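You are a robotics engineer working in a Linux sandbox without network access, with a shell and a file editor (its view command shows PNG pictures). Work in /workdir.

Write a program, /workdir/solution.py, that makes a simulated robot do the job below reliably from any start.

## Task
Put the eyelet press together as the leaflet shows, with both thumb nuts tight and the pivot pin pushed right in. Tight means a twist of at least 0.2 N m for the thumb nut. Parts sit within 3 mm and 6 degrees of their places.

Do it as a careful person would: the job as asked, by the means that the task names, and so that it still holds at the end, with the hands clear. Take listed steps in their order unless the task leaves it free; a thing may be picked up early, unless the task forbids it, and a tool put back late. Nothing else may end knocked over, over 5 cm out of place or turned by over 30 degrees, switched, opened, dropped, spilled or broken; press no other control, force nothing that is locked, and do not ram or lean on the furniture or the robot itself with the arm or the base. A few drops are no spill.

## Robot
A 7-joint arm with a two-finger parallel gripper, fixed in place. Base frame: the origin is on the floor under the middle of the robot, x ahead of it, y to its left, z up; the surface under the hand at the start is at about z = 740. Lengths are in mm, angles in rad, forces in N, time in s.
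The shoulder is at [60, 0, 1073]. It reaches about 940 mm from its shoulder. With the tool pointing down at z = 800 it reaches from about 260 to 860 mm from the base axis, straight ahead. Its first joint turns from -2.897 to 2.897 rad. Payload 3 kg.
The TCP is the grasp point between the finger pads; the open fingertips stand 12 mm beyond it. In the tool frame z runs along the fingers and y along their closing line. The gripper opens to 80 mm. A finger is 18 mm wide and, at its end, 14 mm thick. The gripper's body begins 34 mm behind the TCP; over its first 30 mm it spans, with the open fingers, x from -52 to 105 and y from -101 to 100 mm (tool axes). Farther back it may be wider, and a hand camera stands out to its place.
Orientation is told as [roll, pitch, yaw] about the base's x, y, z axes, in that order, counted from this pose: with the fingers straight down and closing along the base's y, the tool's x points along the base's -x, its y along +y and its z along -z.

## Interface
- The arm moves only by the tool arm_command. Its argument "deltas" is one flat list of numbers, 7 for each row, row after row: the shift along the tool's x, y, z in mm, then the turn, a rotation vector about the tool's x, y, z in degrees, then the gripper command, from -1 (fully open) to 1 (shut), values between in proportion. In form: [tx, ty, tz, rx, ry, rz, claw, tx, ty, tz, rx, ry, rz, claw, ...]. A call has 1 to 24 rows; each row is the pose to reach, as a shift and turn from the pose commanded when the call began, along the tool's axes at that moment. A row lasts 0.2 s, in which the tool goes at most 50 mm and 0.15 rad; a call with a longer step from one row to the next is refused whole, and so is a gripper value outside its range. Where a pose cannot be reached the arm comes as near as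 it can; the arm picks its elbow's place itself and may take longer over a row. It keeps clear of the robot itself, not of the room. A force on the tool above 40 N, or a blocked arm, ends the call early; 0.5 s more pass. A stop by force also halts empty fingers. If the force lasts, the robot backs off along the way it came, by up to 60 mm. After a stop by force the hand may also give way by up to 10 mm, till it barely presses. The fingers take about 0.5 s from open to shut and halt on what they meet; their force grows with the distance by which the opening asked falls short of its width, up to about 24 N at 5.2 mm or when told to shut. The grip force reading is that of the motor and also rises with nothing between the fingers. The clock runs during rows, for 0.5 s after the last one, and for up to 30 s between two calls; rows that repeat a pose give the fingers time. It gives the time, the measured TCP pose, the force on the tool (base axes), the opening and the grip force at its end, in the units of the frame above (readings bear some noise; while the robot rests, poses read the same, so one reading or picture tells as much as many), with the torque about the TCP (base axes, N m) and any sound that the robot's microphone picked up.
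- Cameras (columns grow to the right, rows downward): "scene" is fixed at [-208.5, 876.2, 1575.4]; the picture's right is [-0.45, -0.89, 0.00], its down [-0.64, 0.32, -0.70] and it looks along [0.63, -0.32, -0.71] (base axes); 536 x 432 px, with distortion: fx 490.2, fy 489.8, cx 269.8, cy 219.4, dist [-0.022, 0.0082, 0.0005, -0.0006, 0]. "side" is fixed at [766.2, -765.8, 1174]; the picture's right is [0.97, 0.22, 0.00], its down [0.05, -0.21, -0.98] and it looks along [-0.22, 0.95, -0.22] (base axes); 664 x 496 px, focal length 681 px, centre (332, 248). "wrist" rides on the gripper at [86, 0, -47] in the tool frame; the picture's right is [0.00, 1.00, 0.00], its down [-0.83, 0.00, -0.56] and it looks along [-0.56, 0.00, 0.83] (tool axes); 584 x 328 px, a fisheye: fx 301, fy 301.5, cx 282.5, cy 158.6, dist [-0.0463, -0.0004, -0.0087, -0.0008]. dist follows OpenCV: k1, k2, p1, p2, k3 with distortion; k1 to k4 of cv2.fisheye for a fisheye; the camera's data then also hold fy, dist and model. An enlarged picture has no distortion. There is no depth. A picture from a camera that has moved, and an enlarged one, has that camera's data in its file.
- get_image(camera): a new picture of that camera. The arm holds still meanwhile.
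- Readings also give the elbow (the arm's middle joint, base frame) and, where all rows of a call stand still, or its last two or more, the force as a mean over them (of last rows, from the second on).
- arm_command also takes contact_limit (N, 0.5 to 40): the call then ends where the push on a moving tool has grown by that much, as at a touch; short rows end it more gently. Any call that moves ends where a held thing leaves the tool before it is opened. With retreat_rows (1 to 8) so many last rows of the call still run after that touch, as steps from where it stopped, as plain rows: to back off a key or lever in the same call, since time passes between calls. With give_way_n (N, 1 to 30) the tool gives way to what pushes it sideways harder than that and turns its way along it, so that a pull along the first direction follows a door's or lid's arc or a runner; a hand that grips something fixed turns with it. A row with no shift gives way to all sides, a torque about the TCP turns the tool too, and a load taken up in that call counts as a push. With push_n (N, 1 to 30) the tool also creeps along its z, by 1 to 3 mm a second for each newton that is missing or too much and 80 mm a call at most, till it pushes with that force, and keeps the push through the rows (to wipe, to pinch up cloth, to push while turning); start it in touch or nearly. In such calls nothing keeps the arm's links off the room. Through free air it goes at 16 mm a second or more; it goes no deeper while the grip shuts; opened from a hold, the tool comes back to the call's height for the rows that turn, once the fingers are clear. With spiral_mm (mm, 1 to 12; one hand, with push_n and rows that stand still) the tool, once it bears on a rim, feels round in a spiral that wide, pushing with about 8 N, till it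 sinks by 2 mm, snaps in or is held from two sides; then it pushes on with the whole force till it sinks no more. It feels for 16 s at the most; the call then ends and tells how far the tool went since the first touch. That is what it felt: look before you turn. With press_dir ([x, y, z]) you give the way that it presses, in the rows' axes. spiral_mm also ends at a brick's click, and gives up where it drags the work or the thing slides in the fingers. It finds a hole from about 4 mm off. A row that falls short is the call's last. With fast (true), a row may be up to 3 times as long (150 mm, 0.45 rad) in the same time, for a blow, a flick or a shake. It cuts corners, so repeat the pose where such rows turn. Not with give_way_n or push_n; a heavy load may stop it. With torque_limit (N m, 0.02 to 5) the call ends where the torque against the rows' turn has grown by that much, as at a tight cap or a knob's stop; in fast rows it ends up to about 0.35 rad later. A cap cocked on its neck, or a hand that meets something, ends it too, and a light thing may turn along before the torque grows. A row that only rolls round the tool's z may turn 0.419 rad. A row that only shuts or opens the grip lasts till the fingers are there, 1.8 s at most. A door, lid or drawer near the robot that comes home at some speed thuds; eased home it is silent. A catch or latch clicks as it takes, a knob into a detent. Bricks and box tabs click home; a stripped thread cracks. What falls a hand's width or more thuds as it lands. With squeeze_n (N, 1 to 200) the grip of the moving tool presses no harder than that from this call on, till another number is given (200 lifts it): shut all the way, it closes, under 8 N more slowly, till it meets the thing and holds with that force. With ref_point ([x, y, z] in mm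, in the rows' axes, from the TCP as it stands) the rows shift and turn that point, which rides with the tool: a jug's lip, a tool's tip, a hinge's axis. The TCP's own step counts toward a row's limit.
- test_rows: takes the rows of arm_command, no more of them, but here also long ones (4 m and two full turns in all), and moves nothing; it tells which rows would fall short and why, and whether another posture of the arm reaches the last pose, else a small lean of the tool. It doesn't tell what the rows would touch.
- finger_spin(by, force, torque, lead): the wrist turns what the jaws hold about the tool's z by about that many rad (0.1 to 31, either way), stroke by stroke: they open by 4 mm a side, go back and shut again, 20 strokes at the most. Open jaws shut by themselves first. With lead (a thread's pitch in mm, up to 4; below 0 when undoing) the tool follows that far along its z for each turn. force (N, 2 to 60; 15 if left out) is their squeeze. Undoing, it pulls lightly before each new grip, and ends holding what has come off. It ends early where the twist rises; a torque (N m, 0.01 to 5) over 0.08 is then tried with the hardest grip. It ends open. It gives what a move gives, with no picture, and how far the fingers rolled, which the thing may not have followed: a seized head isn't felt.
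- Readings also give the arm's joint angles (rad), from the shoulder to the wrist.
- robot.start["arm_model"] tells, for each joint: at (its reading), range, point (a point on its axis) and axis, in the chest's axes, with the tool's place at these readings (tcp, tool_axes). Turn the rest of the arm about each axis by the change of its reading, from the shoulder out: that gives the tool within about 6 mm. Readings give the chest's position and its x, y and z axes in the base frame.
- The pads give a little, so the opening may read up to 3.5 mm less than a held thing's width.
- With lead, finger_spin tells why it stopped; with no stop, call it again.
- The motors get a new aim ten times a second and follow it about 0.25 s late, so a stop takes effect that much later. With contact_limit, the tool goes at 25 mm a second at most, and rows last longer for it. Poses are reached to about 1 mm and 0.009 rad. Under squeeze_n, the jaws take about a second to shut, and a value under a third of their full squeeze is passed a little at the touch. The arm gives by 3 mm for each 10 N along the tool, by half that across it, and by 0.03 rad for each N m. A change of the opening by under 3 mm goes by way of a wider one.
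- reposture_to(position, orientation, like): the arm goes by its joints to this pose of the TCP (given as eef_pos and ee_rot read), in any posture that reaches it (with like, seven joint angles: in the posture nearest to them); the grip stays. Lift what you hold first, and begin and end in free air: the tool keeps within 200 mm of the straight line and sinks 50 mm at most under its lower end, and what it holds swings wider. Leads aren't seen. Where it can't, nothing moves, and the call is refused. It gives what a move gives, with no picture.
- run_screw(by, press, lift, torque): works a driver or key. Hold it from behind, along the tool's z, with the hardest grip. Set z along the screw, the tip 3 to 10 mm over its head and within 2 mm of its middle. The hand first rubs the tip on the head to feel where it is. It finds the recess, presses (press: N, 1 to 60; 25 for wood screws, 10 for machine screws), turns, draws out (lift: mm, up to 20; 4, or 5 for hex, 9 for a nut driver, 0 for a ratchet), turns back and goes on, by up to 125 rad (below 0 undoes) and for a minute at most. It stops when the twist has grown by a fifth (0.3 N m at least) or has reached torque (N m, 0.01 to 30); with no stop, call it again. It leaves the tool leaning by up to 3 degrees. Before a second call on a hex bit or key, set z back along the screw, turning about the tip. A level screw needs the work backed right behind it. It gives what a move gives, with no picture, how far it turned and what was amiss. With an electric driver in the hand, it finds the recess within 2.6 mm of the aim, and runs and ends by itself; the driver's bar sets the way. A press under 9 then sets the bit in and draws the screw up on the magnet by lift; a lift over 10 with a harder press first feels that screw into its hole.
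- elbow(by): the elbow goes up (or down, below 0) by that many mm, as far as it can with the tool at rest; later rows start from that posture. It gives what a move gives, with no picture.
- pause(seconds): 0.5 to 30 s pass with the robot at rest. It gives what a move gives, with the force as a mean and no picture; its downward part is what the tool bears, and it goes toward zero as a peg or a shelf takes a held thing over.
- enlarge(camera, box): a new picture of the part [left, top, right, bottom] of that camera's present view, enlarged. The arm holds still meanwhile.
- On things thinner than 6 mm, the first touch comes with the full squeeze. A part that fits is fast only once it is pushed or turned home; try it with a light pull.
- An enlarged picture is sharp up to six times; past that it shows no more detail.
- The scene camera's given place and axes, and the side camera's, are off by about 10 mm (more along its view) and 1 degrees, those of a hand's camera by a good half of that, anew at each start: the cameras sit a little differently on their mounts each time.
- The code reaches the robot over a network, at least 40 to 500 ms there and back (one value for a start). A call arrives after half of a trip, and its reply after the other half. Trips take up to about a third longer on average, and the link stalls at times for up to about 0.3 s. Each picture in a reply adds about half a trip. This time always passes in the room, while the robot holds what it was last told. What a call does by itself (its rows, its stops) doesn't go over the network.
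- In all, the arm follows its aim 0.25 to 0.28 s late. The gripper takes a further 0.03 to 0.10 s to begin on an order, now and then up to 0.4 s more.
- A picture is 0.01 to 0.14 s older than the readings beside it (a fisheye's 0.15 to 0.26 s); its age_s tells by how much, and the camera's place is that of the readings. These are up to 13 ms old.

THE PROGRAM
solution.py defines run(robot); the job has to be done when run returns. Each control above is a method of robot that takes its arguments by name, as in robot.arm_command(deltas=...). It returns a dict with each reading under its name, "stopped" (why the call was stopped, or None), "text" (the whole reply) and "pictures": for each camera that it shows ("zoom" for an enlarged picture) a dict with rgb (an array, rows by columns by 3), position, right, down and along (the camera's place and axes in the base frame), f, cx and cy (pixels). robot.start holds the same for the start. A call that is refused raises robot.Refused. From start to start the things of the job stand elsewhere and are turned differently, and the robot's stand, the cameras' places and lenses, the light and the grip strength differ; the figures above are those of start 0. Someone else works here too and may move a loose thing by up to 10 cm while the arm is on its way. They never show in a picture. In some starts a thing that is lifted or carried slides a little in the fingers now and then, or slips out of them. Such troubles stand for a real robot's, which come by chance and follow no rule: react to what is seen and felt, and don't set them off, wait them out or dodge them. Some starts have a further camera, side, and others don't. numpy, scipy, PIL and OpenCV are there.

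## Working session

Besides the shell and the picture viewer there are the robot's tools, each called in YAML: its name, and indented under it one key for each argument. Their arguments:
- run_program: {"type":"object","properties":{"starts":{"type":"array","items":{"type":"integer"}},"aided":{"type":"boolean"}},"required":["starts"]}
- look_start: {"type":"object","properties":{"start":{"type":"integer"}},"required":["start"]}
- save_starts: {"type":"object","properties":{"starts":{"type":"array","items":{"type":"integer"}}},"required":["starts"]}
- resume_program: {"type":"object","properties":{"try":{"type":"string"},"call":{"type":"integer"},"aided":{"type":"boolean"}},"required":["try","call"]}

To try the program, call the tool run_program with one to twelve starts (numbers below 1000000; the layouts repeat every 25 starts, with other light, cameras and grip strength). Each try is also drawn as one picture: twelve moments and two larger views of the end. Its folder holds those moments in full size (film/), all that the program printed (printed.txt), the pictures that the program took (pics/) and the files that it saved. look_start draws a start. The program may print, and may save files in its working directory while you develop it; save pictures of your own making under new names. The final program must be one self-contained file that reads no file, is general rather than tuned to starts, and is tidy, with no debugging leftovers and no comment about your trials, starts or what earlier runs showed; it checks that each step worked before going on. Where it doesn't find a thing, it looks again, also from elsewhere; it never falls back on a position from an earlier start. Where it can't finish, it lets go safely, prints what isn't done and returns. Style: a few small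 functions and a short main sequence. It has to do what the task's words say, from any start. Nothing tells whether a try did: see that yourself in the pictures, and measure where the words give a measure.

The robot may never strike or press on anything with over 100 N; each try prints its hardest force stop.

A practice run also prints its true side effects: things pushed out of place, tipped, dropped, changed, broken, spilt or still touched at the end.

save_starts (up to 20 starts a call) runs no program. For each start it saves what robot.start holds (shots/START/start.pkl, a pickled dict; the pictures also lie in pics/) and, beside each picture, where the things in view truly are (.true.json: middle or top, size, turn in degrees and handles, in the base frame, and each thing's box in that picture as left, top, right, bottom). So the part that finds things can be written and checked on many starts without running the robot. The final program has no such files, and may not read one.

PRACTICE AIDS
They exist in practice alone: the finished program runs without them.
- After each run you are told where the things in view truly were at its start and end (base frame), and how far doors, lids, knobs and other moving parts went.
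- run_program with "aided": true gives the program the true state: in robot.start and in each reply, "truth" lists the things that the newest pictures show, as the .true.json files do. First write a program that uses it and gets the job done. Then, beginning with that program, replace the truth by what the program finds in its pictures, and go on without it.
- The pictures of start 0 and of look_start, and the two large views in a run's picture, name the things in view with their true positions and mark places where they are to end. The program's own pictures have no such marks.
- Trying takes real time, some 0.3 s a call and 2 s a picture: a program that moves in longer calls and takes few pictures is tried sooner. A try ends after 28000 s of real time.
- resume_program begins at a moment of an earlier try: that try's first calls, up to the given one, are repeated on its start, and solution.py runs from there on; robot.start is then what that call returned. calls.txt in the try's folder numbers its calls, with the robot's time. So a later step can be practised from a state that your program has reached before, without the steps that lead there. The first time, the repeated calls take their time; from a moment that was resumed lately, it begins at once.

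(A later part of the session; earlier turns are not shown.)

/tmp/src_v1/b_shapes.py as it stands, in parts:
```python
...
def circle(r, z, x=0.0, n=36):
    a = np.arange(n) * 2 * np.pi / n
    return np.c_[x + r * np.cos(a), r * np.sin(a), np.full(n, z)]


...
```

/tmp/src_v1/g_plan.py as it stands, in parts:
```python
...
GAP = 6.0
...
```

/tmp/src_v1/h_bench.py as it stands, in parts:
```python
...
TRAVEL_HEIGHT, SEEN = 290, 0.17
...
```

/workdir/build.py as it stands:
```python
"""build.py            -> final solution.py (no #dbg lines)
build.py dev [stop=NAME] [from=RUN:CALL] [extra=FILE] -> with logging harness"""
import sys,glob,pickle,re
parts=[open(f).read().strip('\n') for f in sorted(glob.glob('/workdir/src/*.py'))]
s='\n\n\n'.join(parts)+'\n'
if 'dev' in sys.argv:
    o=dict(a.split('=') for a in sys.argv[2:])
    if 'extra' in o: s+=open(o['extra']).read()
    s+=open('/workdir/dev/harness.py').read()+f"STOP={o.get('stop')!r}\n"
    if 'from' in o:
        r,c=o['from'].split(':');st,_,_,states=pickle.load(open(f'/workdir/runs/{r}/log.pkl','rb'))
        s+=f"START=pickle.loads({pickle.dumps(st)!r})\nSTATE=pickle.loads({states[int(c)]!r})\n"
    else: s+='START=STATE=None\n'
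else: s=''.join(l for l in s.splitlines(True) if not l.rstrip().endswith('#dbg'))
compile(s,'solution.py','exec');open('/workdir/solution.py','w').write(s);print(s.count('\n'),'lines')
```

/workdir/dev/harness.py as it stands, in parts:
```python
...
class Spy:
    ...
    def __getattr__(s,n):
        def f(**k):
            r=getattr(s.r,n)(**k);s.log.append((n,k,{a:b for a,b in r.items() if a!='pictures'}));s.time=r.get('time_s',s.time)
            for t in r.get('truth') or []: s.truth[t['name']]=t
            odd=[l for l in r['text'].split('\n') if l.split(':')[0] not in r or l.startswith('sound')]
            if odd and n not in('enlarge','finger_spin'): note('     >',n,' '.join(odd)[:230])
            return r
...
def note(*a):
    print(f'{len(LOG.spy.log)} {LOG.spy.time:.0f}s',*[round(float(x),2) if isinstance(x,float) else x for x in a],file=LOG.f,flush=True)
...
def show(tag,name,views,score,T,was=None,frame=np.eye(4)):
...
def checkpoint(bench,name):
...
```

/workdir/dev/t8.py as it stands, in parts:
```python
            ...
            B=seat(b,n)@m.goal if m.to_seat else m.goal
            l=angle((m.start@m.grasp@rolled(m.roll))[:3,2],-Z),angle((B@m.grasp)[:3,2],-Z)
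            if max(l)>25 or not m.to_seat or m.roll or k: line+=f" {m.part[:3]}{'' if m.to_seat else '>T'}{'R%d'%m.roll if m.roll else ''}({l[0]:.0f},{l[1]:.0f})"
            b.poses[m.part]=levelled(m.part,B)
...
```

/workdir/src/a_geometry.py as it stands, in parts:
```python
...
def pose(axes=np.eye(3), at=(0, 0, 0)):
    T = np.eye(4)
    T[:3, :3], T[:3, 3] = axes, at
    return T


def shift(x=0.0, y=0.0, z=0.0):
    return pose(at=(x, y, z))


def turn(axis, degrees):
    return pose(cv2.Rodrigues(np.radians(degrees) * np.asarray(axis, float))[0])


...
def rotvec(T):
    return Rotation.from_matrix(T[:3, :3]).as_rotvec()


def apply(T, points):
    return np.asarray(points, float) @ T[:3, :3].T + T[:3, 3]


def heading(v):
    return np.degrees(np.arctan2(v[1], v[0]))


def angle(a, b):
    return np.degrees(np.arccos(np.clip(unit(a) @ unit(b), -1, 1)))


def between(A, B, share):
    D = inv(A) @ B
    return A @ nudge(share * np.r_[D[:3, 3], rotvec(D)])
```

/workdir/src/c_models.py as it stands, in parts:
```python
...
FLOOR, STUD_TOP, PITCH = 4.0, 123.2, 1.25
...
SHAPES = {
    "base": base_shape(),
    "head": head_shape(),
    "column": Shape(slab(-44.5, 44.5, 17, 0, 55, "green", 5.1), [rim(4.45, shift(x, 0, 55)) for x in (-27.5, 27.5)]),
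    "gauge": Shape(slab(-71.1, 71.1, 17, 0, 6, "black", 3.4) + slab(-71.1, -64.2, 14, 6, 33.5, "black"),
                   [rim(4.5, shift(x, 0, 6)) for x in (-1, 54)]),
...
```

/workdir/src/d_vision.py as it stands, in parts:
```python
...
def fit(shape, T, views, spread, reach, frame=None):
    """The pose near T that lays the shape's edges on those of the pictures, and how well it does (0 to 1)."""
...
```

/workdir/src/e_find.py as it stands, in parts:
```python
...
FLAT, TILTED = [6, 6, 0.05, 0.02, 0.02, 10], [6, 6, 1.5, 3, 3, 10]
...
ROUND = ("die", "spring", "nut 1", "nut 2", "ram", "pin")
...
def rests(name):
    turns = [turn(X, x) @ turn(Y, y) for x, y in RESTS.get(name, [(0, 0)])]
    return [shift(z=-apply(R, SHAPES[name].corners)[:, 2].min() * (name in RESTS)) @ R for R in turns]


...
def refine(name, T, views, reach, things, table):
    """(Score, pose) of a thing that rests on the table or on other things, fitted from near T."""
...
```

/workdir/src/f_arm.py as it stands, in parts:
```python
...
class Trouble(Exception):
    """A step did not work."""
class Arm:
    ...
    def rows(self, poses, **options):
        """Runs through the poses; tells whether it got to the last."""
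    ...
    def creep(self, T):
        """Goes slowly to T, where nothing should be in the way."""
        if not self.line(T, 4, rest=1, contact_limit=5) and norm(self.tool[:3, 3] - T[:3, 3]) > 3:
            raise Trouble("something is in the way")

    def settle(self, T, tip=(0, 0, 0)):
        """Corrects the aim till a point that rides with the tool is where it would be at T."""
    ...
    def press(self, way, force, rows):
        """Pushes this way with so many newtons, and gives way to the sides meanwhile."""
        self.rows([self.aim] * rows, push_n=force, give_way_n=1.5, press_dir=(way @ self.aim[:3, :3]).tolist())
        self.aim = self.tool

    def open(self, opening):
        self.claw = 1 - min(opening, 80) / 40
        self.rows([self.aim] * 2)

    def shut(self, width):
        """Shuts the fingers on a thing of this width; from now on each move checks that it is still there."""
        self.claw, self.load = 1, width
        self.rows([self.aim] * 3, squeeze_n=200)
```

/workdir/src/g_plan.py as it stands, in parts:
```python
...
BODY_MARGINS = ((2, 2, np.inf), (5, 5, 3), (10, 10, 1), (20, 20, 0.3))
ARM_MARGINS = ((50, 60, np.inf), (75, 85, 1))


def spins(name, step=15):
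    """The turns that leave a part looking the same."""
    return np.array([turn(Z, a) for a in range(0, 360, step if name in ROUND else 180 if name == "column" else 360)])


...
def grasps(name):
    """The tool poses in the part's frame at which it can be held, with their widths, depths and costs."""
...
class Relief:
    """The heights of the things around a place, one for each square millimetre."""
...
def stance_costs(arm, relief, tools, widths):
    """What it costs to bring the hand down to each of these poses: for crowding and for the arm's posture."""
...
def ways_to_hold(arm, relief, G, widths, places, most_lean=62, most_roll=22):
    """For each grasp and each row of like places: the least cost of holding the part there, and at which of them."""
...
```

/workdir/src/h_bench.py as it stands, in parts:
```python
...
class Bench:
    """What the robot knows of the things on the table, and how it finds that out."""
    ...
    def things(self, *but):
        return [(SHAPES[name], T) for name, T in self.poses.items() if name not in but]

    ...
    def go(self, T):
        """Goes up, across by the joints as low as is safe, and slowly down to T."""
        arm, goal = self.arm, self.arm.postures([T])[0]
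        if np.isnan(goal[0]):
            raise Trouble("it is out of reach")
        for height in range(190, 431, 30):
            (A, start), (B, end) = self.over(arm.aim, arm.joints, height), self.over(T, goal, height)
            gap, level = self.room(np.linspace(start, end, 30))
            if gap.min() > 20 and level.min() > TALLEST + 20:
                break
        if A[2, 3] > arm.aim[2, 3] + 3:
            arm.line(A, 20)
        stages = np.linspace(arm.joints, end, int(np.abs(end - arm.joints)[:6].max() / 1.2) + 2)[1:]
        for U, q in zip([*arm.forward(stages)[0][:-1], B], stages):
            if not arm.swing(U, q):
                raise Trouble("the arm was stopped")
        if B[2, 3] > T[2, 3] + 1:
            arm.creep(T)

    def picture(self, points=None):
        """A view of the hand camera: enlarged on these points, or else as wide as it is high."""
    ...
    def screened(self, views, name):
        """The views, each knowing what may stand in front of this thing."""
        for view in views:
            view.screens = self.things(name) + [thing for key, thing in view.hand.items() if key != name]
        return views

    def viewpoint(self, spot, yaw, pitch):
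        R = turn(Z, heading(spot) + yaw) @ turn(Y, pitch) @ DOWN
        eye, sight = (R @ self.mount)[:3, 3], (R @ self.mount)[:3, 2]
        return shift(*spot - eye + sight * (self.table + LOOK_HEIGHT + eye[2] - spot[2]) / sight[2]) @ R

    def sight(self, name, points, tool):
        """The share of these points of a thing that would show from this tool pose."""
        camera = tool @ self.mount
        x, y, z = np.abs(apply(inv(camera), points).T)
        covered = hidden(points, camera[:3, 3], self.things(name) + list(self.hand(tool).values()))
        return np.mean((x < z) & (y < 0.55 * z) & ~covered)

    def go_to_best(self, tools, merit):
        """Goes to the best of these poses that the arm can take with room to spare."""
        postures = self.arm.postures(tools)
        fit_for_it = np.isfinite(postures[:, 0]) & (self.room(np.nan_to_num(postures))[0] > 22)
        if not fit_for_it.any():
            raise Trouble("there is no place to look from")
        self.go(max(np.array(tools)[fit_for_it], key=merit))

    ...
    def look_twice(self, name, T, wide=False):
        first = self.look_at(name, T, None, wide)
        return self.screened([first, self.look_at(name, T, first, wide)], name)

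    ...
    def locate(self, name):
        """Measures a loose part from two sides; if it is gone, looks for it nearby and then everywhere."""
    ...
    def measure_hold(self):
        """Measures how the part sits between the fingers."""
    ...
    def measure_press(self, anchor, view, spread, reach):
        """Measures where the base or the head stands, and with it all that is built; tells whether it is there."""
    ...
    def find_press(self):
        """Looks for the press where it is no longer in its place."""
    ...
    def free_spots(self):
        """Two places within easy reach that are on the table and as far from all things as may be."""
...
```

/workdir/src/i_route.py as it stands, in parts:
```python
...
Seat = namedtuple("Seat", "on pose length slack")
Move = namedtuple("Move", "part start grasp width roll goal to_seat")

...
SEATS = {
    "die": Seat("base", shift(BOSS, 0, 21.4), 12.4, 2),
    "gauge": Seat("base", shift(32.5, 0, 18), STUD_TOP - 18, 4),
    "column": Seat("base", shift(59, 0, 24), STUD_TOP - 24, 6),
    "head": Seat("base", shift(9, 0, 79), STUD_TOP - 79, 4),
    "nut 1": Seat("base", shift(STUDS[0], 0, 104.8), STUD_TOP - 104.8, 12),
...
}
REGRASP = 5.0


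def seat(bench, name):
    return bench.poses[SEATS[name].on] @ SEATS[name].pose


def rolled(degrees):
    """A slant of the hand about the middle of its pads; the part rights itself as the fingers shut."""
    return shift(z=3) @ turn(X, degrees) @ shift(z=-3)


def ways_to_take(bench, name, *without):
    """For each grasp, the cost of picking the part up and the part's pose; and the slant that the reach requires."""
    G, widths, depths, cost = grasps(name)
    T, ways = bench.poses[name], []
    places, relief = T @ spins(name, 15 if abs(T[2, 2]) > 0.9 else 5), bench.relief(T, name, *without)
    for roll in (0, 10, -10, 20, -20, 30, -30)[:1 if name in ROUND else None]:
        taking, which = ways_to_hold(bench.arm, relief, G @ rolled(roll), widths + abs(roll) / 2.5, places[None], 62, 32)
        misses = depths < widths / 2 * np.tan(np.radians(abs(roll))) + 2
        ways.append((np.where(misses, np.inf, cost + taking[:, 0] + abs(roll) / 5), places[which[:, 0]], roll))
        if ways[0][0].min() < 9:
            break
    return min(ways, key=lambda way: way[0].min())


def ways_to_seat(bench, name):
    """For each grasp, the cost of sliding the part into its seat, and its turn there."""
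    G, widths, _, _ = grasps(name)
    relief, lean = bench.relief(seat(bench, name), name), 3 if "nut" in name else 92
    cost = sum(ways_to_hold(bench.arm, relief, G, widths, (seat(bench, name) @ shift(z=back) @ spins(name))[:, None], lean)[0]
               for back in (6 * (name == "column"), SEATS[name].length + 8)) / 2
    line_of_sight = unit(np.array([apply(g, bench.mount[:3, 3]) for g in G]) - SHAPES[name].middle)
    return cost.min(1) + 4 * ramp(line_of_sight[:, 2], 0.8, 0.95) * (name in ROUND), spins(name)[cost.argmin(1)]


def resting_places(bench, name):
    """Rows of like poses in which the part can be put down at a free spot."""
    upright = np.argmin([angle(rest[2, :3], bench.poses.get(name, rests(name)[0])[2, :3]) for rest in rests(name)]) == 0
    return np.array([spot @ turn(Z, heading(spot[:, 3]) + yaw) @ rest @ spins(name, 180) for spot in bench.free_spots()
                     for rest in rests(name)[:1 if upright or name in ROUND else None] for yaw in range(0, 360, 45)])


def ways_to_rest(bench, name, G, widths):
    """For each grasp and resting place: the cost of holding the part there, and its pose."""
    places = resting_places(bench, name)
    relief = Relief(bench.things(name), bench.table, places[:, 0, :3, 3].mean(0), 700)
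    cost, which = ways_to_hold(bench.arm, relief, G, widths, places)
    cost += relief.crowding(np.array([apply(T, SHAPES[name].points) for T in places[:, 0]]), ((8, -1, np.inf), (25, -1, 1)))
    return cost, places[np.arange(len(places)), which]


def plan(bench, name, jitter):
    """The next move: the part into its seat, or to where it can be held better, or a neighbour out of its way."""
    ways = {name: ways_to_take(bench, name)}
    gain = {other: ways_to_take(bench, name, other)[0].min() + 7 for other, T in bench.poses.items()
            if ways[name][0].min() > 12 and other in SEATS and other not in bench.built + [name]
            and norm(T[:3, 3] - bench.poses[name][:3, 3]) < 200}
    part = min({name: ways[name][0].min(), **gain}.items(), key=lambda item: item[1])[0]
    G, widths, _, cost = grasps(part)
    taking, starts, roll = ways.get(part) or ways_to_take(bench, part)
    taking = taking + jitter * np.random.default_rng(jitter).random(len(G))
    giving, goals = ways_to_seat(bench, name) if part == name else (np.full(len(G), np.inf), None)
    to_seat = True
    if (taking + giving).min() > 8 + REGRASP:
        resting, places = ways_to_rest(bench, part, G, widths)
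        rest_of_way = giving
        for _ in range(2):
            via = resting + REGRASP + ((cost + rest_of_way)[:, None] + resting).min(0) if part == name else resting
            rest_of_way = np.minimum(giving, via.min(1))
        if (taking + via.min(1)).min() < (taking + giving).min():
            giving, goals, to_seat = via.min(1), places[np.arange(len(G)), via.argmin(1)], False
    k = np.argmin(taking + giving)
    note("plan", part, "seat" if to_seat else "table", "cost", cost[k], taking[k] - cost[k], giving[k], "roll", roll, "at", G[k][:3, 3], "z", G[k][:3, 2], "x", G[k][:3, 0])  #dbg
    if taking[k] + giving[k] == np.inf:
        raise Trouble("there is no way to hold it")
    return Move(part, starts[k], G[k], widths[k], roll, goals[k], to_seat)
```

```bash
cd /workdir && cat > dev/ed.py <<'EOF'
def sub(f,a,b):
    import glob
    f=glob.glob(f'/workdir/src/{f}*')[0] if '/' not in f else f
    s=open(f).read();assert s.count(a)==1,(f,a,s.count(a));open(f,'w').write(s.replace(a,b))
def redef(f,name,new):
    """replace a def (top-level or method) by new text"""
    import glob,ast
    f=glob.glob(f'/workdir/src/{f}*')[0];s=open(f).read();L=s.split('\n')
    ns=[n for n in ast.walk(ast.parse(s)) if isinstance(n,ast.FunctionDef) and n.name==name];assert len(ns)==1,(name,len(ns))
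    n=ns[0];L[n.lineno-1:n.end_lineno]=new.strip('\n').split('\n') if new else [];open(f,'w').write('\n'.join(L))
EOF
python - <<'EOF'
exec(open('/workdir/dev/ed.py').read())
redef('g_','ways_to_hold','''
def holding_costs(arm, relief, tools, widths, most_lean=62, most_roll=22):
    """The cost of each tool pose in a table that has a row for each width."""
    lean, roll = np.degrees(np.arccos(np.clip(-tools[..., 2, 2], -1, 1))), np.degrees(np.abs(tools[..., 2, 1]))
    i = np.nonzero((lean < most_lean) & (roll < most_roll))
    cost = np.full(lean.shape, np.inf)
    cost[i] = (lean[i] / 35) ** 2 + stance_costs(arm, relief, tools[i], widths[i[0]])
    return cost
''')
redef('i_','rolled','''
def slanted(tools, roll, yaw):
    """The tool turned askew about the middle of its pads; the part lines up as the fingers shut."""
    tools = tools @ shift(z=3) @ turn(X, roll)
    tools[..., :3, :3] = turn(Z, yaw)[:3, :3] @ tools[..., :3, :3]
    return tools @ shift(z=-3)
''')
redef('i_','ways_to_take','''
def ways_to_take(bench, name, *without):
    """For each grasp, the cost of picking the part up and the part's pose; and the slant that the reach requires."""
    G, widths, depths, cost = grasps(name)
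    T, ways = bench.poses[name], []
    places, relief = T @ spins(name, 15 if abs(T[2, 2]) > 0.9 else 5), bench.relief(T, name, *without)
    for roll, yaw in SLANTS:
        if not (roll and name in ROUND):
            skew = abs(roll + yaw)
            taking = holding_costs(bench.arm, relief, slanted(places @ G[:, None], roll, yaw), widths + skew / 2.5, 62, 32)
            taking[depths < widths / 2 * np.tan(np.radians(abs(roll))) + 2] = np.inf
            ways.append((cost + taking.min(1) + skew / 5, places[taking.argmin(1)], (roll, yaw)))
        if ways[0][0].min() < 9:
            break
    return min(ways, key=lambda way: way[0].min())
''')
sub('i_','''ways_to_hold(bench.arm, relief, G, widths, (seat(bench, name) @ shift(z=back) @ spins(name))[:, None], lean)[0]''',
'''holding_costs(bench.arm, relief, seat(bench, name) @ shift(z=back) @ spins(name) @ G[:, None], widths, lean, 90)''')
redef('i_','resting_places','''
def resting_places(bench, name, T):
    """Poses in which the part, now at T, can be put down at a free spot: the usual way up, if it can be."""
    usual = name in ROUND or np.argmin([angle(rest[2, :3], T[2, :3]) for rest in rests(name)]) == 0
    return np.array([spot @ turn(Z, heading(spot[:, 3]) + yaw) @ rest for spot in bench.free_spots()
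                     for rest in rests(name)[:1 if usual else None] for yaw in range(0, 360, 45)])
''')
redef('i_','ways_to_rest','''
def ways_to_rest(bench, name, T, G, widths):
    """For each grasp and resting place: the cost of holding the part there, and its pose."""
    places = resting_places(bench, name, T)
    relief = Relief(bench.things(name), bench.table, places[:, :3, 3].mean(0), 700)
    crowding = relief.crowding(np.array([apply(U, SHAPES[name].points) for U in places]), PART_MARGINS)
    places = places[:, None] @ spins(name, 180)
    cost = holding_costs(bench.arm, relief, places @ G[:, None, None], widths)
    return cost.min(2) + crowding, places[np.arange(len(places)), cost.argmin(2)]
''')
sub('i_','ways_to_rest(bench, part, G,','ways_to_rest(bench, part, bench.poses[part], G,')
sub('i_','REGRASP = 5.0\n','REGRASP = 5.0\nSLANTS = [(0, 0)] + [(side * roll, side * yaw) for roll, yaw in ((10, 0), (20, 0), (30, 0), (0, 20), (0, 35)) for side in (-1, 1)]\n')
sub('g_','ARM_MARGINS = ((50, 60, np.inf), (75, 85, 1))\n','ARM_MARGINS = ((50, 60, np.inf), (75, 85, 1))\nPART_MARGINS = ((8, -1, np.inf), (25, -1, 1))\n')
s=open('src/i_route.py').read().replace('width roll goal','width slant goal').replace('starts, roll =','starts, slant =').replace('"roll", roll,','"slant", slant,').replace('widths[k], roll,','widths[k], slant,');open('src/i_route.py','w').write(s)
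sub('/workdir/dev/t8.py','(m.start@m.grasp@rolled(m.roll))','slanted(m.start@m.grasp,*m.slant)');sub('/workdir/dev/t8.py','or m.roll or','or any(m.slant) or');sub('/workdir/dev/t8.py',"'R%d'%m.roll if m.roll else ''","'S%d,%d'%m.slant if any(m.slant) else ''")
EOF
cat > src/j_steps.py <<'EOF'

# ---------------------------------------------------------------- the steps

HOPS = np.concatenate([circle(r, 0, n=n) @ turn(Z, 40 * r)[:3, :3] for r, n in ((0, 2), (0.8, 4), (1.6, 8), (2.6, 12))])
STROKE, TIGHT = 110, 0.32


def take(bench, move):
    """Picks the part up, after a last look from just above it."""
    arm, name = bench.arm, move.part
    bench.go(shift(z=75) @ slanted(move.start @ move.grasp, *move.slant))
    view = bench.picture(apply(move.start, SHAPES[name].corners))
    score, T = refine(name, move.start, bench.screened([view], name), 3, bench.things(name), bench.table)
    show("last", name, [view], score, T, move.start)  #dbg
    if score < SEEN:
        raise Trouble("it is no longer where it was")
    tool = slanted(T @ move.grasp, *move.slant)
    arm.open(move.width + 2 * GAP + abs(sum(move.slant)) / 2.5)
    arm.creep(shift(z=22) @ tool)
    arm.settle(shift(z=22) @ tool)
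    arm.line(shift(z=-22) @ arm.aim, 2, rest=1, contact_limit=4)
    miss = (inv(tool) @ arm.tool)[:3, 3]
    note("  down", miss)  #dbg
    if norm(miss) > 3.5:
        raise Trouble("the fingers did not get round it")
    bench.held, bench.hold = name, shift(-miss[0], 0, -miss[2]) @ inv(move.grasp)
    del bench.poses[name]
    arm.shut(move.width)
    arm.line(shift(z=40) @ arm.aim, 4)
    note("  lifted", move.width, arm.opening, arm.reading["finger_force"])  #dbg


def let_go(bench, way=Z):
    arm = bench.arm
    bench.poses[bench.held], bench.held = arm.tool @ bench.hold, None
    arm.open(arm.load + 2 * GAP)
    arm.line(shift(*30 * way) @ arm.aim, 4)


def set_down(bench, place):
    """Puts the held part on the table."""
    arm = bench.arm
    bench.go(shift(z=25) @ place @ inv(bench.hold))
    bench.measure_hold()
    tool = place @ inv(bench.hold)
    arm.creep(shift(z=5) @ tool)
    arm.settle(shift(z=5) @ tool)
    arm.line(shift(z=-6.5) @ arm.aim, 0.5, rest=1, contact_limit=2.5)
    note("  set down", (inv(place) @ arm.tool @ bench.hold)[:3, 3])  #dbg
    let_go(bench)


def bring(bench, spin):
    """Carries the held part to just before its seat, and lines it up by sight."""
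    arm, name = bench.arm, bench.held
    anchor, length = SEATS[name].on, SEATS[name].length

    def tool(back):
        return seat(bench, name) @ spin @ shift(z=length + back) @ inv(bench.hold)

    for moved_on in (False, True):
        if moved_on:
            bench.find_press()
        points = apply(bench.poses[anchor], SHAPES[anchor].points[::3])
        lookouts = [shift(z=up) @ tool(10) @ shift(0, aside) for up in (25, 50, 90, 150) for aside in (0, -70, 70)]
        lookouts += [bench.viewpoint(points.mean(0), 0, 5) @ shift(0, aside) for aside in (-120, 120)]
        bench.go_to_best(lookouts, lambda T: bench.sight(anchor, points, T) - norm((T - tool(10))[:3, 3]) / 1200
                         - norm(rotvec(inv(T) @ tool(10))))
        if bench.measure_press(anchor, bench.picture(points), FLAT, 5):
            break
    else:
        raise Trouble("the press is not to be seen")
    bench.measure_hold()
    if norm(rotvec(inv(arm.aim) @ tool(10))) > 0.3:
        bench.go(tool(10))
    else:
        arm.creep(shift(z=arm.aim[2, 3] - tool(10)[2, 3]) @ tool(10))
        arm.creep(tool(10))
    if bench.sight(anchor, points, arm.tool) > 0.3:
        bench.measure_press(anchor, bench.picture(points), [0.3, 0.3, 0.02, 0.01, 0.01, 0.2], 1.8)
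    bench.measure_hold()
    arm.creep(tool(2))
    arm.settle(tool(2), apply(bench.hold, (0, 0, SHAPES[name].corners[:, 2].min())))


def height(bench):
    """How far the held part still has to go to its seat."""
    return (inv(seat(bench, bench.held)) @ bench.arm.tool @ bench.hold)[2, 3]


def sink(bench, force):
    """Presses the held part toward its seat till it goes no further."""
    before = np.inf
    while height(bench) < before - 0.8 and height(bench) > -4:
        before = height(bench)
        inside = before < SEATS[bench.held].length - 3
        bench.arm.press(-seat(bench, bench.held)[:3, 2], force, int(np.clip(before, 6, 24)) if inside else 7)
        note("  sink", (inv(seat(bench, bench.held)) @ bench.arm.tool @ bench.hold)[:3, 3], bench.arm.force @ seat(bench, bench.held)[:3, :3], angle(seat(bench, bench.held)[:3, 2], (bench.arm.tool @ bench.hold)[:3, 2]))  #dbg


def feel_in(bench):
    """Slides the held part into its seat; where it catches, it backs off and tries a little to the side."""
    arm, axes = bench.arm, seat(bench, bench.held)[:3, :3]
    square, level, hops = arm.aim[:3, :3], height(bench) - 2, list(HOPS[1:])
    middle = arm.aim[:3, 3]
    while hops:
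        sink(bench, 4)
        if height(bench) < level - 3 or len(hops) % 6 == 0:
            bench.measure_hold()
        if height(bench) < -3.5:
            raise Trouble("it went past its seat")
        if height(bench) < SEATS[bench.held].slack:
            return
        if height(bench) < level - 3:
            middle, level, hops = arm.tool[:3, 3] + 2 * axes[:, 2], height(bench), list(HOPS[1:])
        arm.line(pose(square, arm.tool[:3, 3] + 2 * axes[:, 2]), 1)
        arm.line(pose(square, middle + axes @ hops.pop(0)), 0.7, contact_limit=3)
    raise Trouble("it does not go in")


def screw_down(bench):
    """Turns the nut, stroke by stroke and with the fingers clear of the lever's bracket, till it is tight."""
    arm, name = bench.arm, bench.held
    across = (heading(seat(bench, name)[:3, 0]) - heading(arm.aim[:3, 0]) + 90) % 180 - 90
    start = arm.tool @ turn(Z, -across - STROKE / 2)
    lowest, gone = (seat(bench, name) @ inv(bench.hold))[2, 3], 0
    for _ in range(45):
        arm.claw = 1 - (arm.load + 8) / 40
        arm.line(start, wait=1, rest=1, roll=20)
        arm.claw, free, loose = 1, arm.force, arm.twist
        end = start @ turn(Z, STROKE) @ shift(z=PITCH * STROKE / 360)
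        if not arm.line(end, wait=1, rest=1, roll=15, squeeze_n=12, torque_limit=0.12):
            note("  stop", arm.twist - loose, arm.force - free, np.degrees(rotvec(inv(start) @ arm.tool)))  #dbg
            arm.shut(arm.load)
            for _ in range(12):  #dbg
                arm.rows([arm.aim @ turn(Z, 2.5)] * 3)  #dbg
                note("  tight", arm.twist - loose, arm.force - free, np.degrees(rotvec(inv(start) @ arm.tool)))  #dbg
                if arm.twist - loose > TIGHT:  #dbg
                    return  #dbg
        note("  stroke", arm.twist - loose, arm.force - free, arm.opening, (inv(seat(bench, name)) @ arm.tool)[:3, 3])  #dbg
        start = shift(*0.06 * (arm.force - free)[:2], max(end[2, 3], lowest) - start[2, 3]) @ start
    raise Trouble("it does not get tight")


def is_seated(bench, name):
    """Looks whether the part sits in its place."""
    T = seat(bench, name)
    views = bench.look_twice(name, T)
    U, score = fit(SHAPES[name], T, views, [2, 2, 2, 2, 2, 2], 3)
    show("seated", name, views, score, U, T, T)  #dbg
    return score > SEEN and norm(apply(U - T, SHAPES[name].middle)) < 3 and angle(U[:3, 2], T[:3, 2]) < 6


def advance(bench, name, attempt):
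    """Makes one move toward getting the part in; tells whether it is in."""
    bench.locate(name)
    move = plan(bench, name, attempt)
    if move.part != name:
        bench.locate(move.part)
        move = plan(bench, name, attempt)
    take(bench, move)
    if not move.to_seat:
        set_down(bench, move.goal)
        return False
    bring(bench, move.goal)
    feel_in(bench)
    if "nut" in name:
        screw_down(bench)
    let_go(bench, seat(bench, name)[:3, 2])
    return is_seated(bench, name)


def run(robot):
    bench = Bench(robot)
    for name in SEATS:
        checkpoint(bench, name)  #dbg
        for attempt in range(4):
            if name in bench.built:
                break
            if advance(bench, name, 0):
                bench.poses[name] = seat(bench, name)
                bench.built.append(name)
EOF
python - <<'EOF'
exec(open('/workdir/dev/ed.py').read())
redef('f_','line','''
    def line(self, T, step=25.0, roll=6.0, wait=0, rest=0, **options):
        """Goes straight to T by so many mm and degrees a row, with still rows before and after."""
        D = inv(self.aim) @ T
        n = int(max(norm(D[:3, 3]) / step, np.degrees(norm(rotvec(D))) / roll)) + 1
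        way = [between(self.aim, T, (k + 1) / n) for k in range(n)]
        return self.rows([self.aim] * wait + way + [T] * rest, **options)
''')
sub('h_','''            arm.line(A, 20)
''','''            arm.line(A, 20)
        if not self.held and arm.claw > -1:
            arm.open(80)
''')
sub('/workdir/dev/harness.py',"' '.join(odd)[:230]","' '.join(odd).replace('the force on the tool changed by as much as was asked','force').split('; the commanded')[0][:230]")
EOF
export OMP_NUM_THREADS=1; python dev/t8.py "(2,5,13)"; python build.py dev
```

```text
2 [(530, 90), (695, 70)] gau>T(1,0) gau(0,0) ram>T(7,7) ram(53,30) pin(22,48) 41
5 [(560, 94), (680, 79)] ram>T(5,7) ram(53,30) pin(22,48) 29
13 [(500, 120), (499, 94)] lev>T(9,9) spr>T(30,30) spr(10,10) ram>TS0,35(22,17) ram(53,30) pin>T(8,10) pin(10,18) 68
1438 lines
```

```bash
cd /workdir && ls && ls src dev runs && wc -l src/*.py && cat build.py
```

```text
build.py
dev
m.png
m2.png
m3.png
mont.py
pics
runs
shots
solution.py
src
start0
tl.py
tl2.py
dev:
ba.py
calall.py
col.py
collect.py
data.py
dims.py
dims1.py
dims2.py
dims3.py
dims4.py
dims5.py
dims6.py
dims7.py
ed.py
found.pkl
found0.pkl
found13.pkl
found17.pkl
harness.py
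lib0.py
mount4.npy
mount4b.npy
mounts.pkl
moves.py
ortho.py
plot.py
r5.sh
show.py
t1.py
t10.py
t11.py
t12.py
t13.py
t14.py
t15.py
t2.py
t3.py
t4.py
t5.py
t6.py
t7.py
t8.py
t9.py
x1.py

runs:
003_start15
004_start15
005_start4
006_start4
007_start4
008_start4
009_start0
009_start1
009_start2
009_start3
009_start4
009_start5
010_start10
010_start11
010_start12
010_start13
010_start14
010_start15
010_start6
010_start7
010_start8
010_start9
011_start16
011_start17
011_start18
011_start19
011_start20
011_start21
011_start22
011_start23
011_start24
012_start3
013_start12
013_start14
013_start3
013_start7
014_start12

src:
a_geometry.py
b_shapes.py
c_models.py
d_vision.py
e_find.py
f_arm.py
g_plan.py
h_bench.py
i_route.py
j_steps.py
   58 src/a_geometry.py
  132 src/b_shapes.py
   96 src/c_models.py
  149 src/d_vision.py
  116 src/e_find.py
  145 src/f_arm.py
  131 src/g_plan.py
  262 src/h_bench.py
  103 src/i_route.py
  182 src/j_steps.py
 1374 total
"""build.py            -> final solution.py (no #dbg lines)
build.py dev [stop=NAME] [from=RUN:CALL] [extra=FILE] -> with logging harness"""
import sys,glob,pickle,re
parts=[open(f).read().strip('\n') for f in sorted(glob.glob('/workdir/src/*.py'))]
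s='\n\n\n'.join(parts)+'\n'
if 'dev' in sys.argv:
    o=dict(a.split('=') for a in sys.argv[2:])
    if 'extra' in o: s+=open(o['extra']).read()
    s+=open('/workdir/dev/harness.py').read()+f"STOP={o.get('stop')!r}\n"
    if 'from' in o:
        r,c=o['from'].split(':');st,_,_,states=pickle.load(open(f'/workdir/runs/{r}/log.pkl','rb'))
        s+=f"START=pickle.loads({pickle.dumps(st)!r})\nSTATE=pickle.loads({states[int(c)]!r})\n"
    else: s+='START=STATE=None\n'
else: s=''.join(l for l in s.splitlines(True) if not l.rstrip().endswith('#dbg'))
compile(s,'solution.py','exec');open('/workdir/solution.py','w').write(s);print(s.count('\n'),'lines')
```

```bash
cd /workdir && cat src/a_*.py src/b_*.py src/c_*.py
```

```text
from collections import namedtuple
from functools import cache, cached_property
from itertools import product

import cv2
import numpy as np
from numpy.linalg import inv, norm
from scipy.spatial.transform import Rotation

# ---------------------------------------------------------------- poses (4 x 4, mm and degrees)

X, Y, Z = np.eye(3)
DOWN = np.diag([-1.0, 1.0, -1.0, 1.0])


def unit(v):
    return v / np.maximum(norm(v, axis=-1, keepdims=True), 1e-12)


def pose(axes=np.eye(3), at=(0, 0, 0)):
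    T = np.eye(4)
    T[:3, :3], T[:3, 3] = axes, at
    return T


def shift(x=0.0, y=0.0, z=0.0):
    return pose(at=(x, y, z))


def turn(axis, degrees):
    return pose(cv2.Rodrigues(np.radians(degrees) * np.asarray(axis, float))[0])


def nudge(step):
    """Pose from a shift (mm) and a rotation vector (rad)."""
    return pose(cv2.Rodrigues(np.array(step[3:], float))[0], step[:3])


def rotvec(T):
    return Rotation.from_matrix(T[:3, :3]).as_rotvec()


def apply(T, points):
    return np.asarray(points, float) @ T[:3, :3].T + T[:3, 3]


def heading(v):
    return np.degrees(np.arctan2(v[1], v[0]))


def angle(a, b):
    return np.degrees(np.arccos(np.clip(unit(a) @ unit(b), -1, 1)))


def between(A, B, share):
    D = inv(A) @ B
    return A @ nudge(share * np.r_[D[:3, 3], rotvec(D)])


# ---------------------------------------------------------------- shapes, made of convex solids

def circle(r, z, x=0.0, n=36):
    a = np.arange(n) * 2 * np.pi / n
    return np.c_[x + r * np.cos(a), r * np.sin(a), np.full(n, z)]


def oblong(x0, x1, half, z, corner=0.0, n=2):
    """Level outline whose corners are sharp, cut off (n = 2) or round."""
    mids = [(x1 - corner, half - corner), (x0 + corner, half - corner),
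            (x0 + corner, corner - half), (x1 - corner, corner - half)]
    return np.array([(x + corner * np.cos(a), y + corner * np.sin(a), z) for k, (x, y) in enumerate(mids)
                     for a in np.pi / 2 * (k + np.linspace(0, 1, n if corner else 1))])


class Solid:
    """The convex body between two outlines, with its faces and edges."""

    def __init__(self, a, b, paint, bevel=0.5):
        self.corners, self.paint, self.bevel = np.r_[a, b], paint, bevel
        a1, b1 = np.roll(a, -1, 0), np.roll(b, -1, 0)
        ends = [np.cross(c - c.mean(0), c1 - c.mean(0)).sum(0) for c, c1 in ((a, a1), (b, b1))]
        n, on = unit(np.r_[np.cross(a1 - a + b1 - b, b - a), ends]), np.r_[a, a[:1], b[:1]]
        n *= np.sign(np.sum(n * (on - self.corners.mean(0)), 1))[:, None]
        self.normals, self.offsets = n, np.sum(n * on, 1)
        side, foot, top = n[:-2], np.tile(n[-2], (len(a), 1)), np.tile(n[-1], (len(a), 1))
        self.edges = np.r_[np.c_[a, a1, side, foot], np.c_[b, b1, side, top], np.c_[a, b, side, np.roll(side, 1, 0)]]

    def distance(self, points):
        return (points @ self.normals.T - self.offsets).max(1)

    def top(self, xy, T):
        """The height of the solid, in this pose, over each of the places; 0 beside it."""
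        normals = self.normals @ T[:3, :3].T
        up = np.where(np.abs(normals[:, 2]) < 1e-6, 1e-6, normals[:, 2])
        z = (self.offsets + normals @ T[:3, 3] - xy @ normals[:, :2].T) / up
        high = z[..., up > 0].min(-1)
        return np.where(high >= z[..., up < 0].max(-1), high, 0)

    def hides(self, points, eye):
        out = points @ self.normals.T - self.offsets + 0.15
        rate = (eye - points) @ self.normals.T
        cross = -out / np.where(np.abs(rate) < 1e-9, 1e-9, rate)
        return np.where(rate < 0, cross, 0).max(1) < np.where(rate < 0, 1, cross).min(1)


def slab(x0, x1, half, z0, z1, paint, corner=0.0, n=2, bevel=0.5):
    return [Solid(oblong(x0, x1, half, z0, corner, n), oblong(x0, x1, half, z1, corner, n), paint, bevel)]


def lathe(profile, paint, at=np.eye(4), bevel=0.3):
    """Solids of revolution about z through a list of (radius, height)."""
    rings = [apply(at, circle(r, z)) for r, z in profile]
    return [Solid(a, b, paint, bevel) for a, b in zip(rings, rings[1:])]


def plate(outline, y0, y1, paint, bevel=0.4):
    """An outline of (x, z), drawn out along y."""
    x, z = np.transpose(outline)
    return [Solid(np.c_[x, 0 * x + y0, z], np.c_[x, 0 * x + y1, z], paint, bevel)]


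def moved(solids, T):
    return [Solid(*np.split(apply(T, s.corners), 2), s.paint, s.bevel) for s in solids]


def rim(r, at):
    """Edges of a circle on a flat face, such as the mouth of a hole."""
    ring = apply(at, circle(r, 0, n=20))
    return np.c_[ring, np.roll(ring, -1, 0), np.tile(at[:3, 2], (len(ring), 2))]


def stroke(a, b, normal):
    """A straight edge on a flat face."""
    return np.r_[a, b, normal, normal][None]


class Shape:
    """Solids and rims, with points spread along their edges."""

    def __init__(self, solids, rims=(), spacing=2.0):
        groups = [s.edges for s in solids] + list(rims)
        edges = np.concatenate(groups)
        self.solids, self.corners = solids, np.unique(edges[:, :6].reshape(-1, 3), axis=0)
        self.middle, self.half = (self.corners.max(0) + self.corners.min(0)) / 2, np.ptp(self.corners, axis=0) / 2
        owner = np.repeat(np.arange(len(groups)), [len(g) for g in groups])
        length = norm(edges[:, 3:6] - edges[:, :3], axis=1)
        count = np.maximum(1, length / spacing + 0.437).astype(int)
        share = np.concatenate([(np.arange(c) + 0.5) / c for c in count])[:, None]
        edges, owner = np.repeat(edges, count, 0), np.repeat(owner, count)
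        self.points = edges[:, :3] * (1 - share) + edges[:, 3:6] * share
        self.along, self.n1, self.n2 = unit(edges[:, 3:6] - edges[:, :3]), edges[:, 6:9], edges[:, 9:]
        self.owner, self.is_rim = owner, owner >= len(solids)
        self.weight = np.where(self.is_rim, 1, np.minimum(1, np.repeat(length / count, count) / spacing))
        self.weight *= (np.bincount(owner, self.weight)[owner] / self.weight.sum()) ** -0.4 / 1.5
        self.bevel = np.array([s.bevel for s in solids] + [0] * len(rims))[owner]
        self.paint = np.array([s.paint for s in solids] + [""] * len(rims))[owner]
        covered = [self.distance(self.points + 0.1 * n - 0.05 * unit(self.n1 + self.n2)) < 0 for n in (self.n1, self.n2)]
        self.seam = (covered[0] | covered[1]) & ~self.is_rim
        self.sharp = (np.sum(self.n1 * self.n2, 1) < 0.6) | self.is_rim

    @cached_property
    def inside(self):
        """For each paint, a few points that lie within solids of that paint."""
        core = np.array([s.corners.mean(0) for s in self.solids])
        i = np.random.default_rng(0).choice(len(self.points), 40, p=unit(self.weight * ~self.is_rim) ** 2)
        points = 0.75 * self.points[i] + 0.25 * core[self.owner[i]]
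        return [(paint, points[self.paint[i] == paint]) for paint in set(self.paint[i])]

    def distance(self, points):
        return np.min([np.full(len(points), 1e3)] + [s.distance(points) for s in self.solids], 0)

    def hides(self, points, eye):
        near = norm(np.cross(unit(points - eye), self.middle - eye), axis=1) < norm(self.half)
        if near.any():
            near[near] = np.any([s.hides(points[near], eye) for s in self.solids], 0)
        return near

    def edges_seen(self, eye):
        """Indices and places of the edge points that show from the eye."""
        ray = unit(eye - self.points)
        f1, f2 = np.sum(ray * self.n1, 1), np.sum(ray * self.n2, 1)
        outline = f1 * f2 < 0
        i = np.flatnonzero((outline | self.sharp & (np.minimum(f1, f2) > 0.08)) & ~self.seam)
        i = i[~self.hides(self.points[i], eye)]
        both, bevel = self.n1[i] + self.n2[i], self.bevel[i, None]
        out = unit(np.cross(ray[i], self.along[i]))
        out = np.where(outline[i, None], out * np.sign(np.sum(out * both, 1))[:, None], unit(both))
        core = self.points[i] - bevel * both / (1 + np.sum(self.n1[i] * self.n2[i], 1))[:, None]
        return i, core + bevel * out


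# ---------------------------------------------------------------- the parts, the trays and the hand

STUDS, BOSS, PIVOT = (31.5, 86.5), -65.5, (-39.2, 60.5)
FLOOR, STUD_TOP, PITCH = 4.0, 123.2, 1.25
MOUNT = pose(np.c_[Y, unit(np.array([-0.827, 0, -0.5622])), unit(np.array([-0.5622, 0, 0.827]))], (85.8, 0, -46.5))


def base_shape():
    studs = [s for x in STUDS for s in lathe([(3.9, 17), (3.9, STUD_TOP - 1), (3, STUD_TOP)], "steel", shift(x))]
    return Shape(slab(-107.5, 107.5, 42.5, 1, 17, "green", 14, 6, 1.0) + studs
                 + lathe([(17, 17), (15.1, 33.8)], "green", shift(BOSS)), [rim(4.2, shift(BOSS, 0, 33.8))], 2.5)


def head_shape():
    cheek = [(-56.5, 51.2), (-16.5, 51.2), (-16.5, 62.2), (-27.5, 72), (-49.5, 72), (-56.5, 64)]
    solids = (slab(-94.5, 94.5, 17, 0, 25.8, "green", 6.2) + slab(-56.5, -16.5, 13, 25.8, 51.2, "green")
              + plate(cheek, 5.3, 13, "green") + plate(cheek, -13, -5.3, "green")
              + lathe([(8.7, 25.8), (8.2, 30)], "steel", shift(-74.5)))
    bores = [rim(3.15, shift(PIVOT[0], 13 * s, PIVOT[1]) @ turn(X, -90 * s)) for s in (-1, 1)]
    return Shape(solids, bores + [rim(4.4, shift(x, 0, 25.8)) for x in (22.5, 77.5)] + [rim(7, shift(-74.5, 0, 30))])


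def lever_shape():
    handle = lathe([(8.8, 43), (10.3, 46), (10.3, 95.5), (9.3, 97.6), (7, 98.7)], "red", HANDLE)
    solids = (slab(-13.1, 18.8, 4.95, 0, 30, "steel") + handle
              + plate([(-13.1, 14), (-13.1, 30), (-42.6, 20.8), (-42.6, 14)], -4.55, 4.55, "steel")
              + plate([(-3.6, 30), (11, 30), (19.4, 80), (6.8, 80)], -4, 4, "steel"))
    return Shape(solids, [rim(3.6, shift(0, 4.95 * s, 13.2) @ turn(X, -90 * s)) for s in (-1, 1)])


def tray_shape(half, fittings, holes=()):
    walls = [s for side in (0, 180) for s in moved(
        moved(slab(6 - half, half - 6, 1.7, 0, 12, "cream"), shift(0, 118.3))
        + slab(half - 3.4, half, 114, 0, 12, "cream"), turn(Z, side))]
    blocks = [s for x, y, a, b, top in fittings for s in moved(slab(-a, a, b, FLOOR, top, "cream"), shift(x, y))]
    return Shape(slab(2 - half, half - 2, 118, 0, FLOOR, "cream", 5) + walls + blocks,
                 [rim(r, shift(*at)) for r, *at in holes], 4)


@cache
def hand_shape(opening, whole=True):
    """The fingers and, if whole, the gripper's body with its cameras and the wrist."""
    knuckle = oblong(-10.5, 10.5, 6, -26) + 20.5 * Y
    finger = (plate([(-9, -6), (9, -6), (9, 9), (6, 12), (-6, 12), (-9, 9)], 0, 14, "black")
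              + [Solid(oblong(-9, 9, 3.5, -6) + 10.5 * Y, knuckle, "white"), Solid(knuckle, knuckle - 9 * Z, "white")])
    solids = [s for side in (0, 180) for s in moved(finger, turn(Z, side) @ shift(0, opening / 2))]
    if whole:
        solids += (plate([(-19, -34), (19, -34), (30, -100), (-30, -100)], -102, 102, "white")
                   + slab(-52, -24, 21, -86, -43, "black") + moved(slab(-16, 16, 16, -28, 0, "black"), MOUNT)
                   + plate([(25, -92), (85, -58), (92, -70), (32, -104)], -8, 8, "black")
                   + slab(-48, 48, 48, -270, -100, "white", 28) + slab(-30, 30, 90, -150, -100, "white"))
    return Shape(solids, spacing=5)


def pad_marks(opening):
    """The crisp edges of both finger pads."""
    return Shape([], [stroke(*(np.add(ends, opening / 2 * Y) * (1, side, 1)), X) for ends in PAD_EDGES for side in (-1, 1)], 0.4)


def leaflet_shape():
    """The board that leans at the back of the table, with the lines between its pictures."""
    lean = turn(X, 60)
    lines = [((x, 8, 0), (x, 270, 0)) for x in np.linspace(-204, 204, 5)] + [((-204, y, 0), (204, y, 0)) for y in (8, 96)]
    return Shape(moved(slab(-213.5, 213.5, 151, -3, 0, "paper"), lean @ shift(0, 151)),
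                 [stroke(*apply(lean, ends), lean[:3, 2]) for ends in lines], 6)


PAD_EDGES = [((9, 9.35, -5), (9, 9.35, 7)), ((9, 14.25, -5), (9, 14.25, 7)), ((-7, 8.3, -6), (7, 8.3, -6)),
             ((7.5, 0, 10.4), (7.5, 13, 10.4)), ((-9, 1, -5.7), (-9, 8, -5.7)), ((9, 1, -5.9), (9, 8, -5.9))]
HANDLE = shift(3.7, 0, 30) @ turn(Y, 10.7)
NUT = Shape(lathe([(12.95, 4.7), (12.95, 16.1)], "brass", bevel=0.6) + lathe([(8, 0), (8, 4.7)], "brass"),
            [rim(4.5, shift(z=16.1))], 1)
SHAPES = {
    "base": base_shape(),
    "head": head_shape(),
    "column": Shape(slab(-44.5, 44.5, 17, 0, 55, "green", 5.1), [rim(4.45, shift(x, 0, 55)) for x in (-27.5, 27.5)]),
    "gauge": Shape(slab(-71.1, 71.1, 17, 0, 6, "black", 3.4) + slab(-71.1, -64.2, 14, 6, 33.5, "black"),
                   [rim(4.5, shift(x, 0, 6)) for x in (-1, 54)]),
    "lever": lever_shape(),
    "nut 1": NUT,
    "nut 2": NUT,
    "ram": Shape(lathe([(13, 0), (13, 11)], "black", bevel=0.8)
                 + lathe([(3.2, -65), (6, -56.5), (6, 0)], "steel"), spacing=1.5),
    "pin": Shape(lathe([(7.95, 0), (7.95, 15.8)], "black", bevel=1.2)
                 + lathe([(1.8, -30.1), (3, -28.5), (3, 0)], "steel"), spacing=1),
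    "die": Shape(lathe([(9.95, 12.1), (9.95, 25)], "steel", bevel=0.8) + lathe([(3, 0), (4, 1.5), (4, 12.1)], "steel"),
                 [rim(7.5, shift(z=25)), rim(2.05, shift(z=29))], 1),
    "spring": Shape(lathe([(11.65, 0), (11.65, 21.6)], "steel", bevel=1.0), [rim(9.5, shift(z=21.6))], 1),
    "narrow tray": tray_shape(110, [(-65, 75, 10.5, 10.5, 44), (-65, -75, 9, 9, 20), (-65, 0, 7, 7, 12),
                                    (43, 82.5, 20, 1.5, 12), (43, 67.5, 20, 1.5, 12), (36, -13, 9.5, 7, 6.5)],
                              [(6.5, -65, 75, 44), (4.5, -65, -75, 20)]),
    "wide tray": tray_shape(125, [(-50, -75, 3, 20, 12), (40, -75, 3, 20, 12)]),
    "leaflet": leaflet_shape(),
}
```

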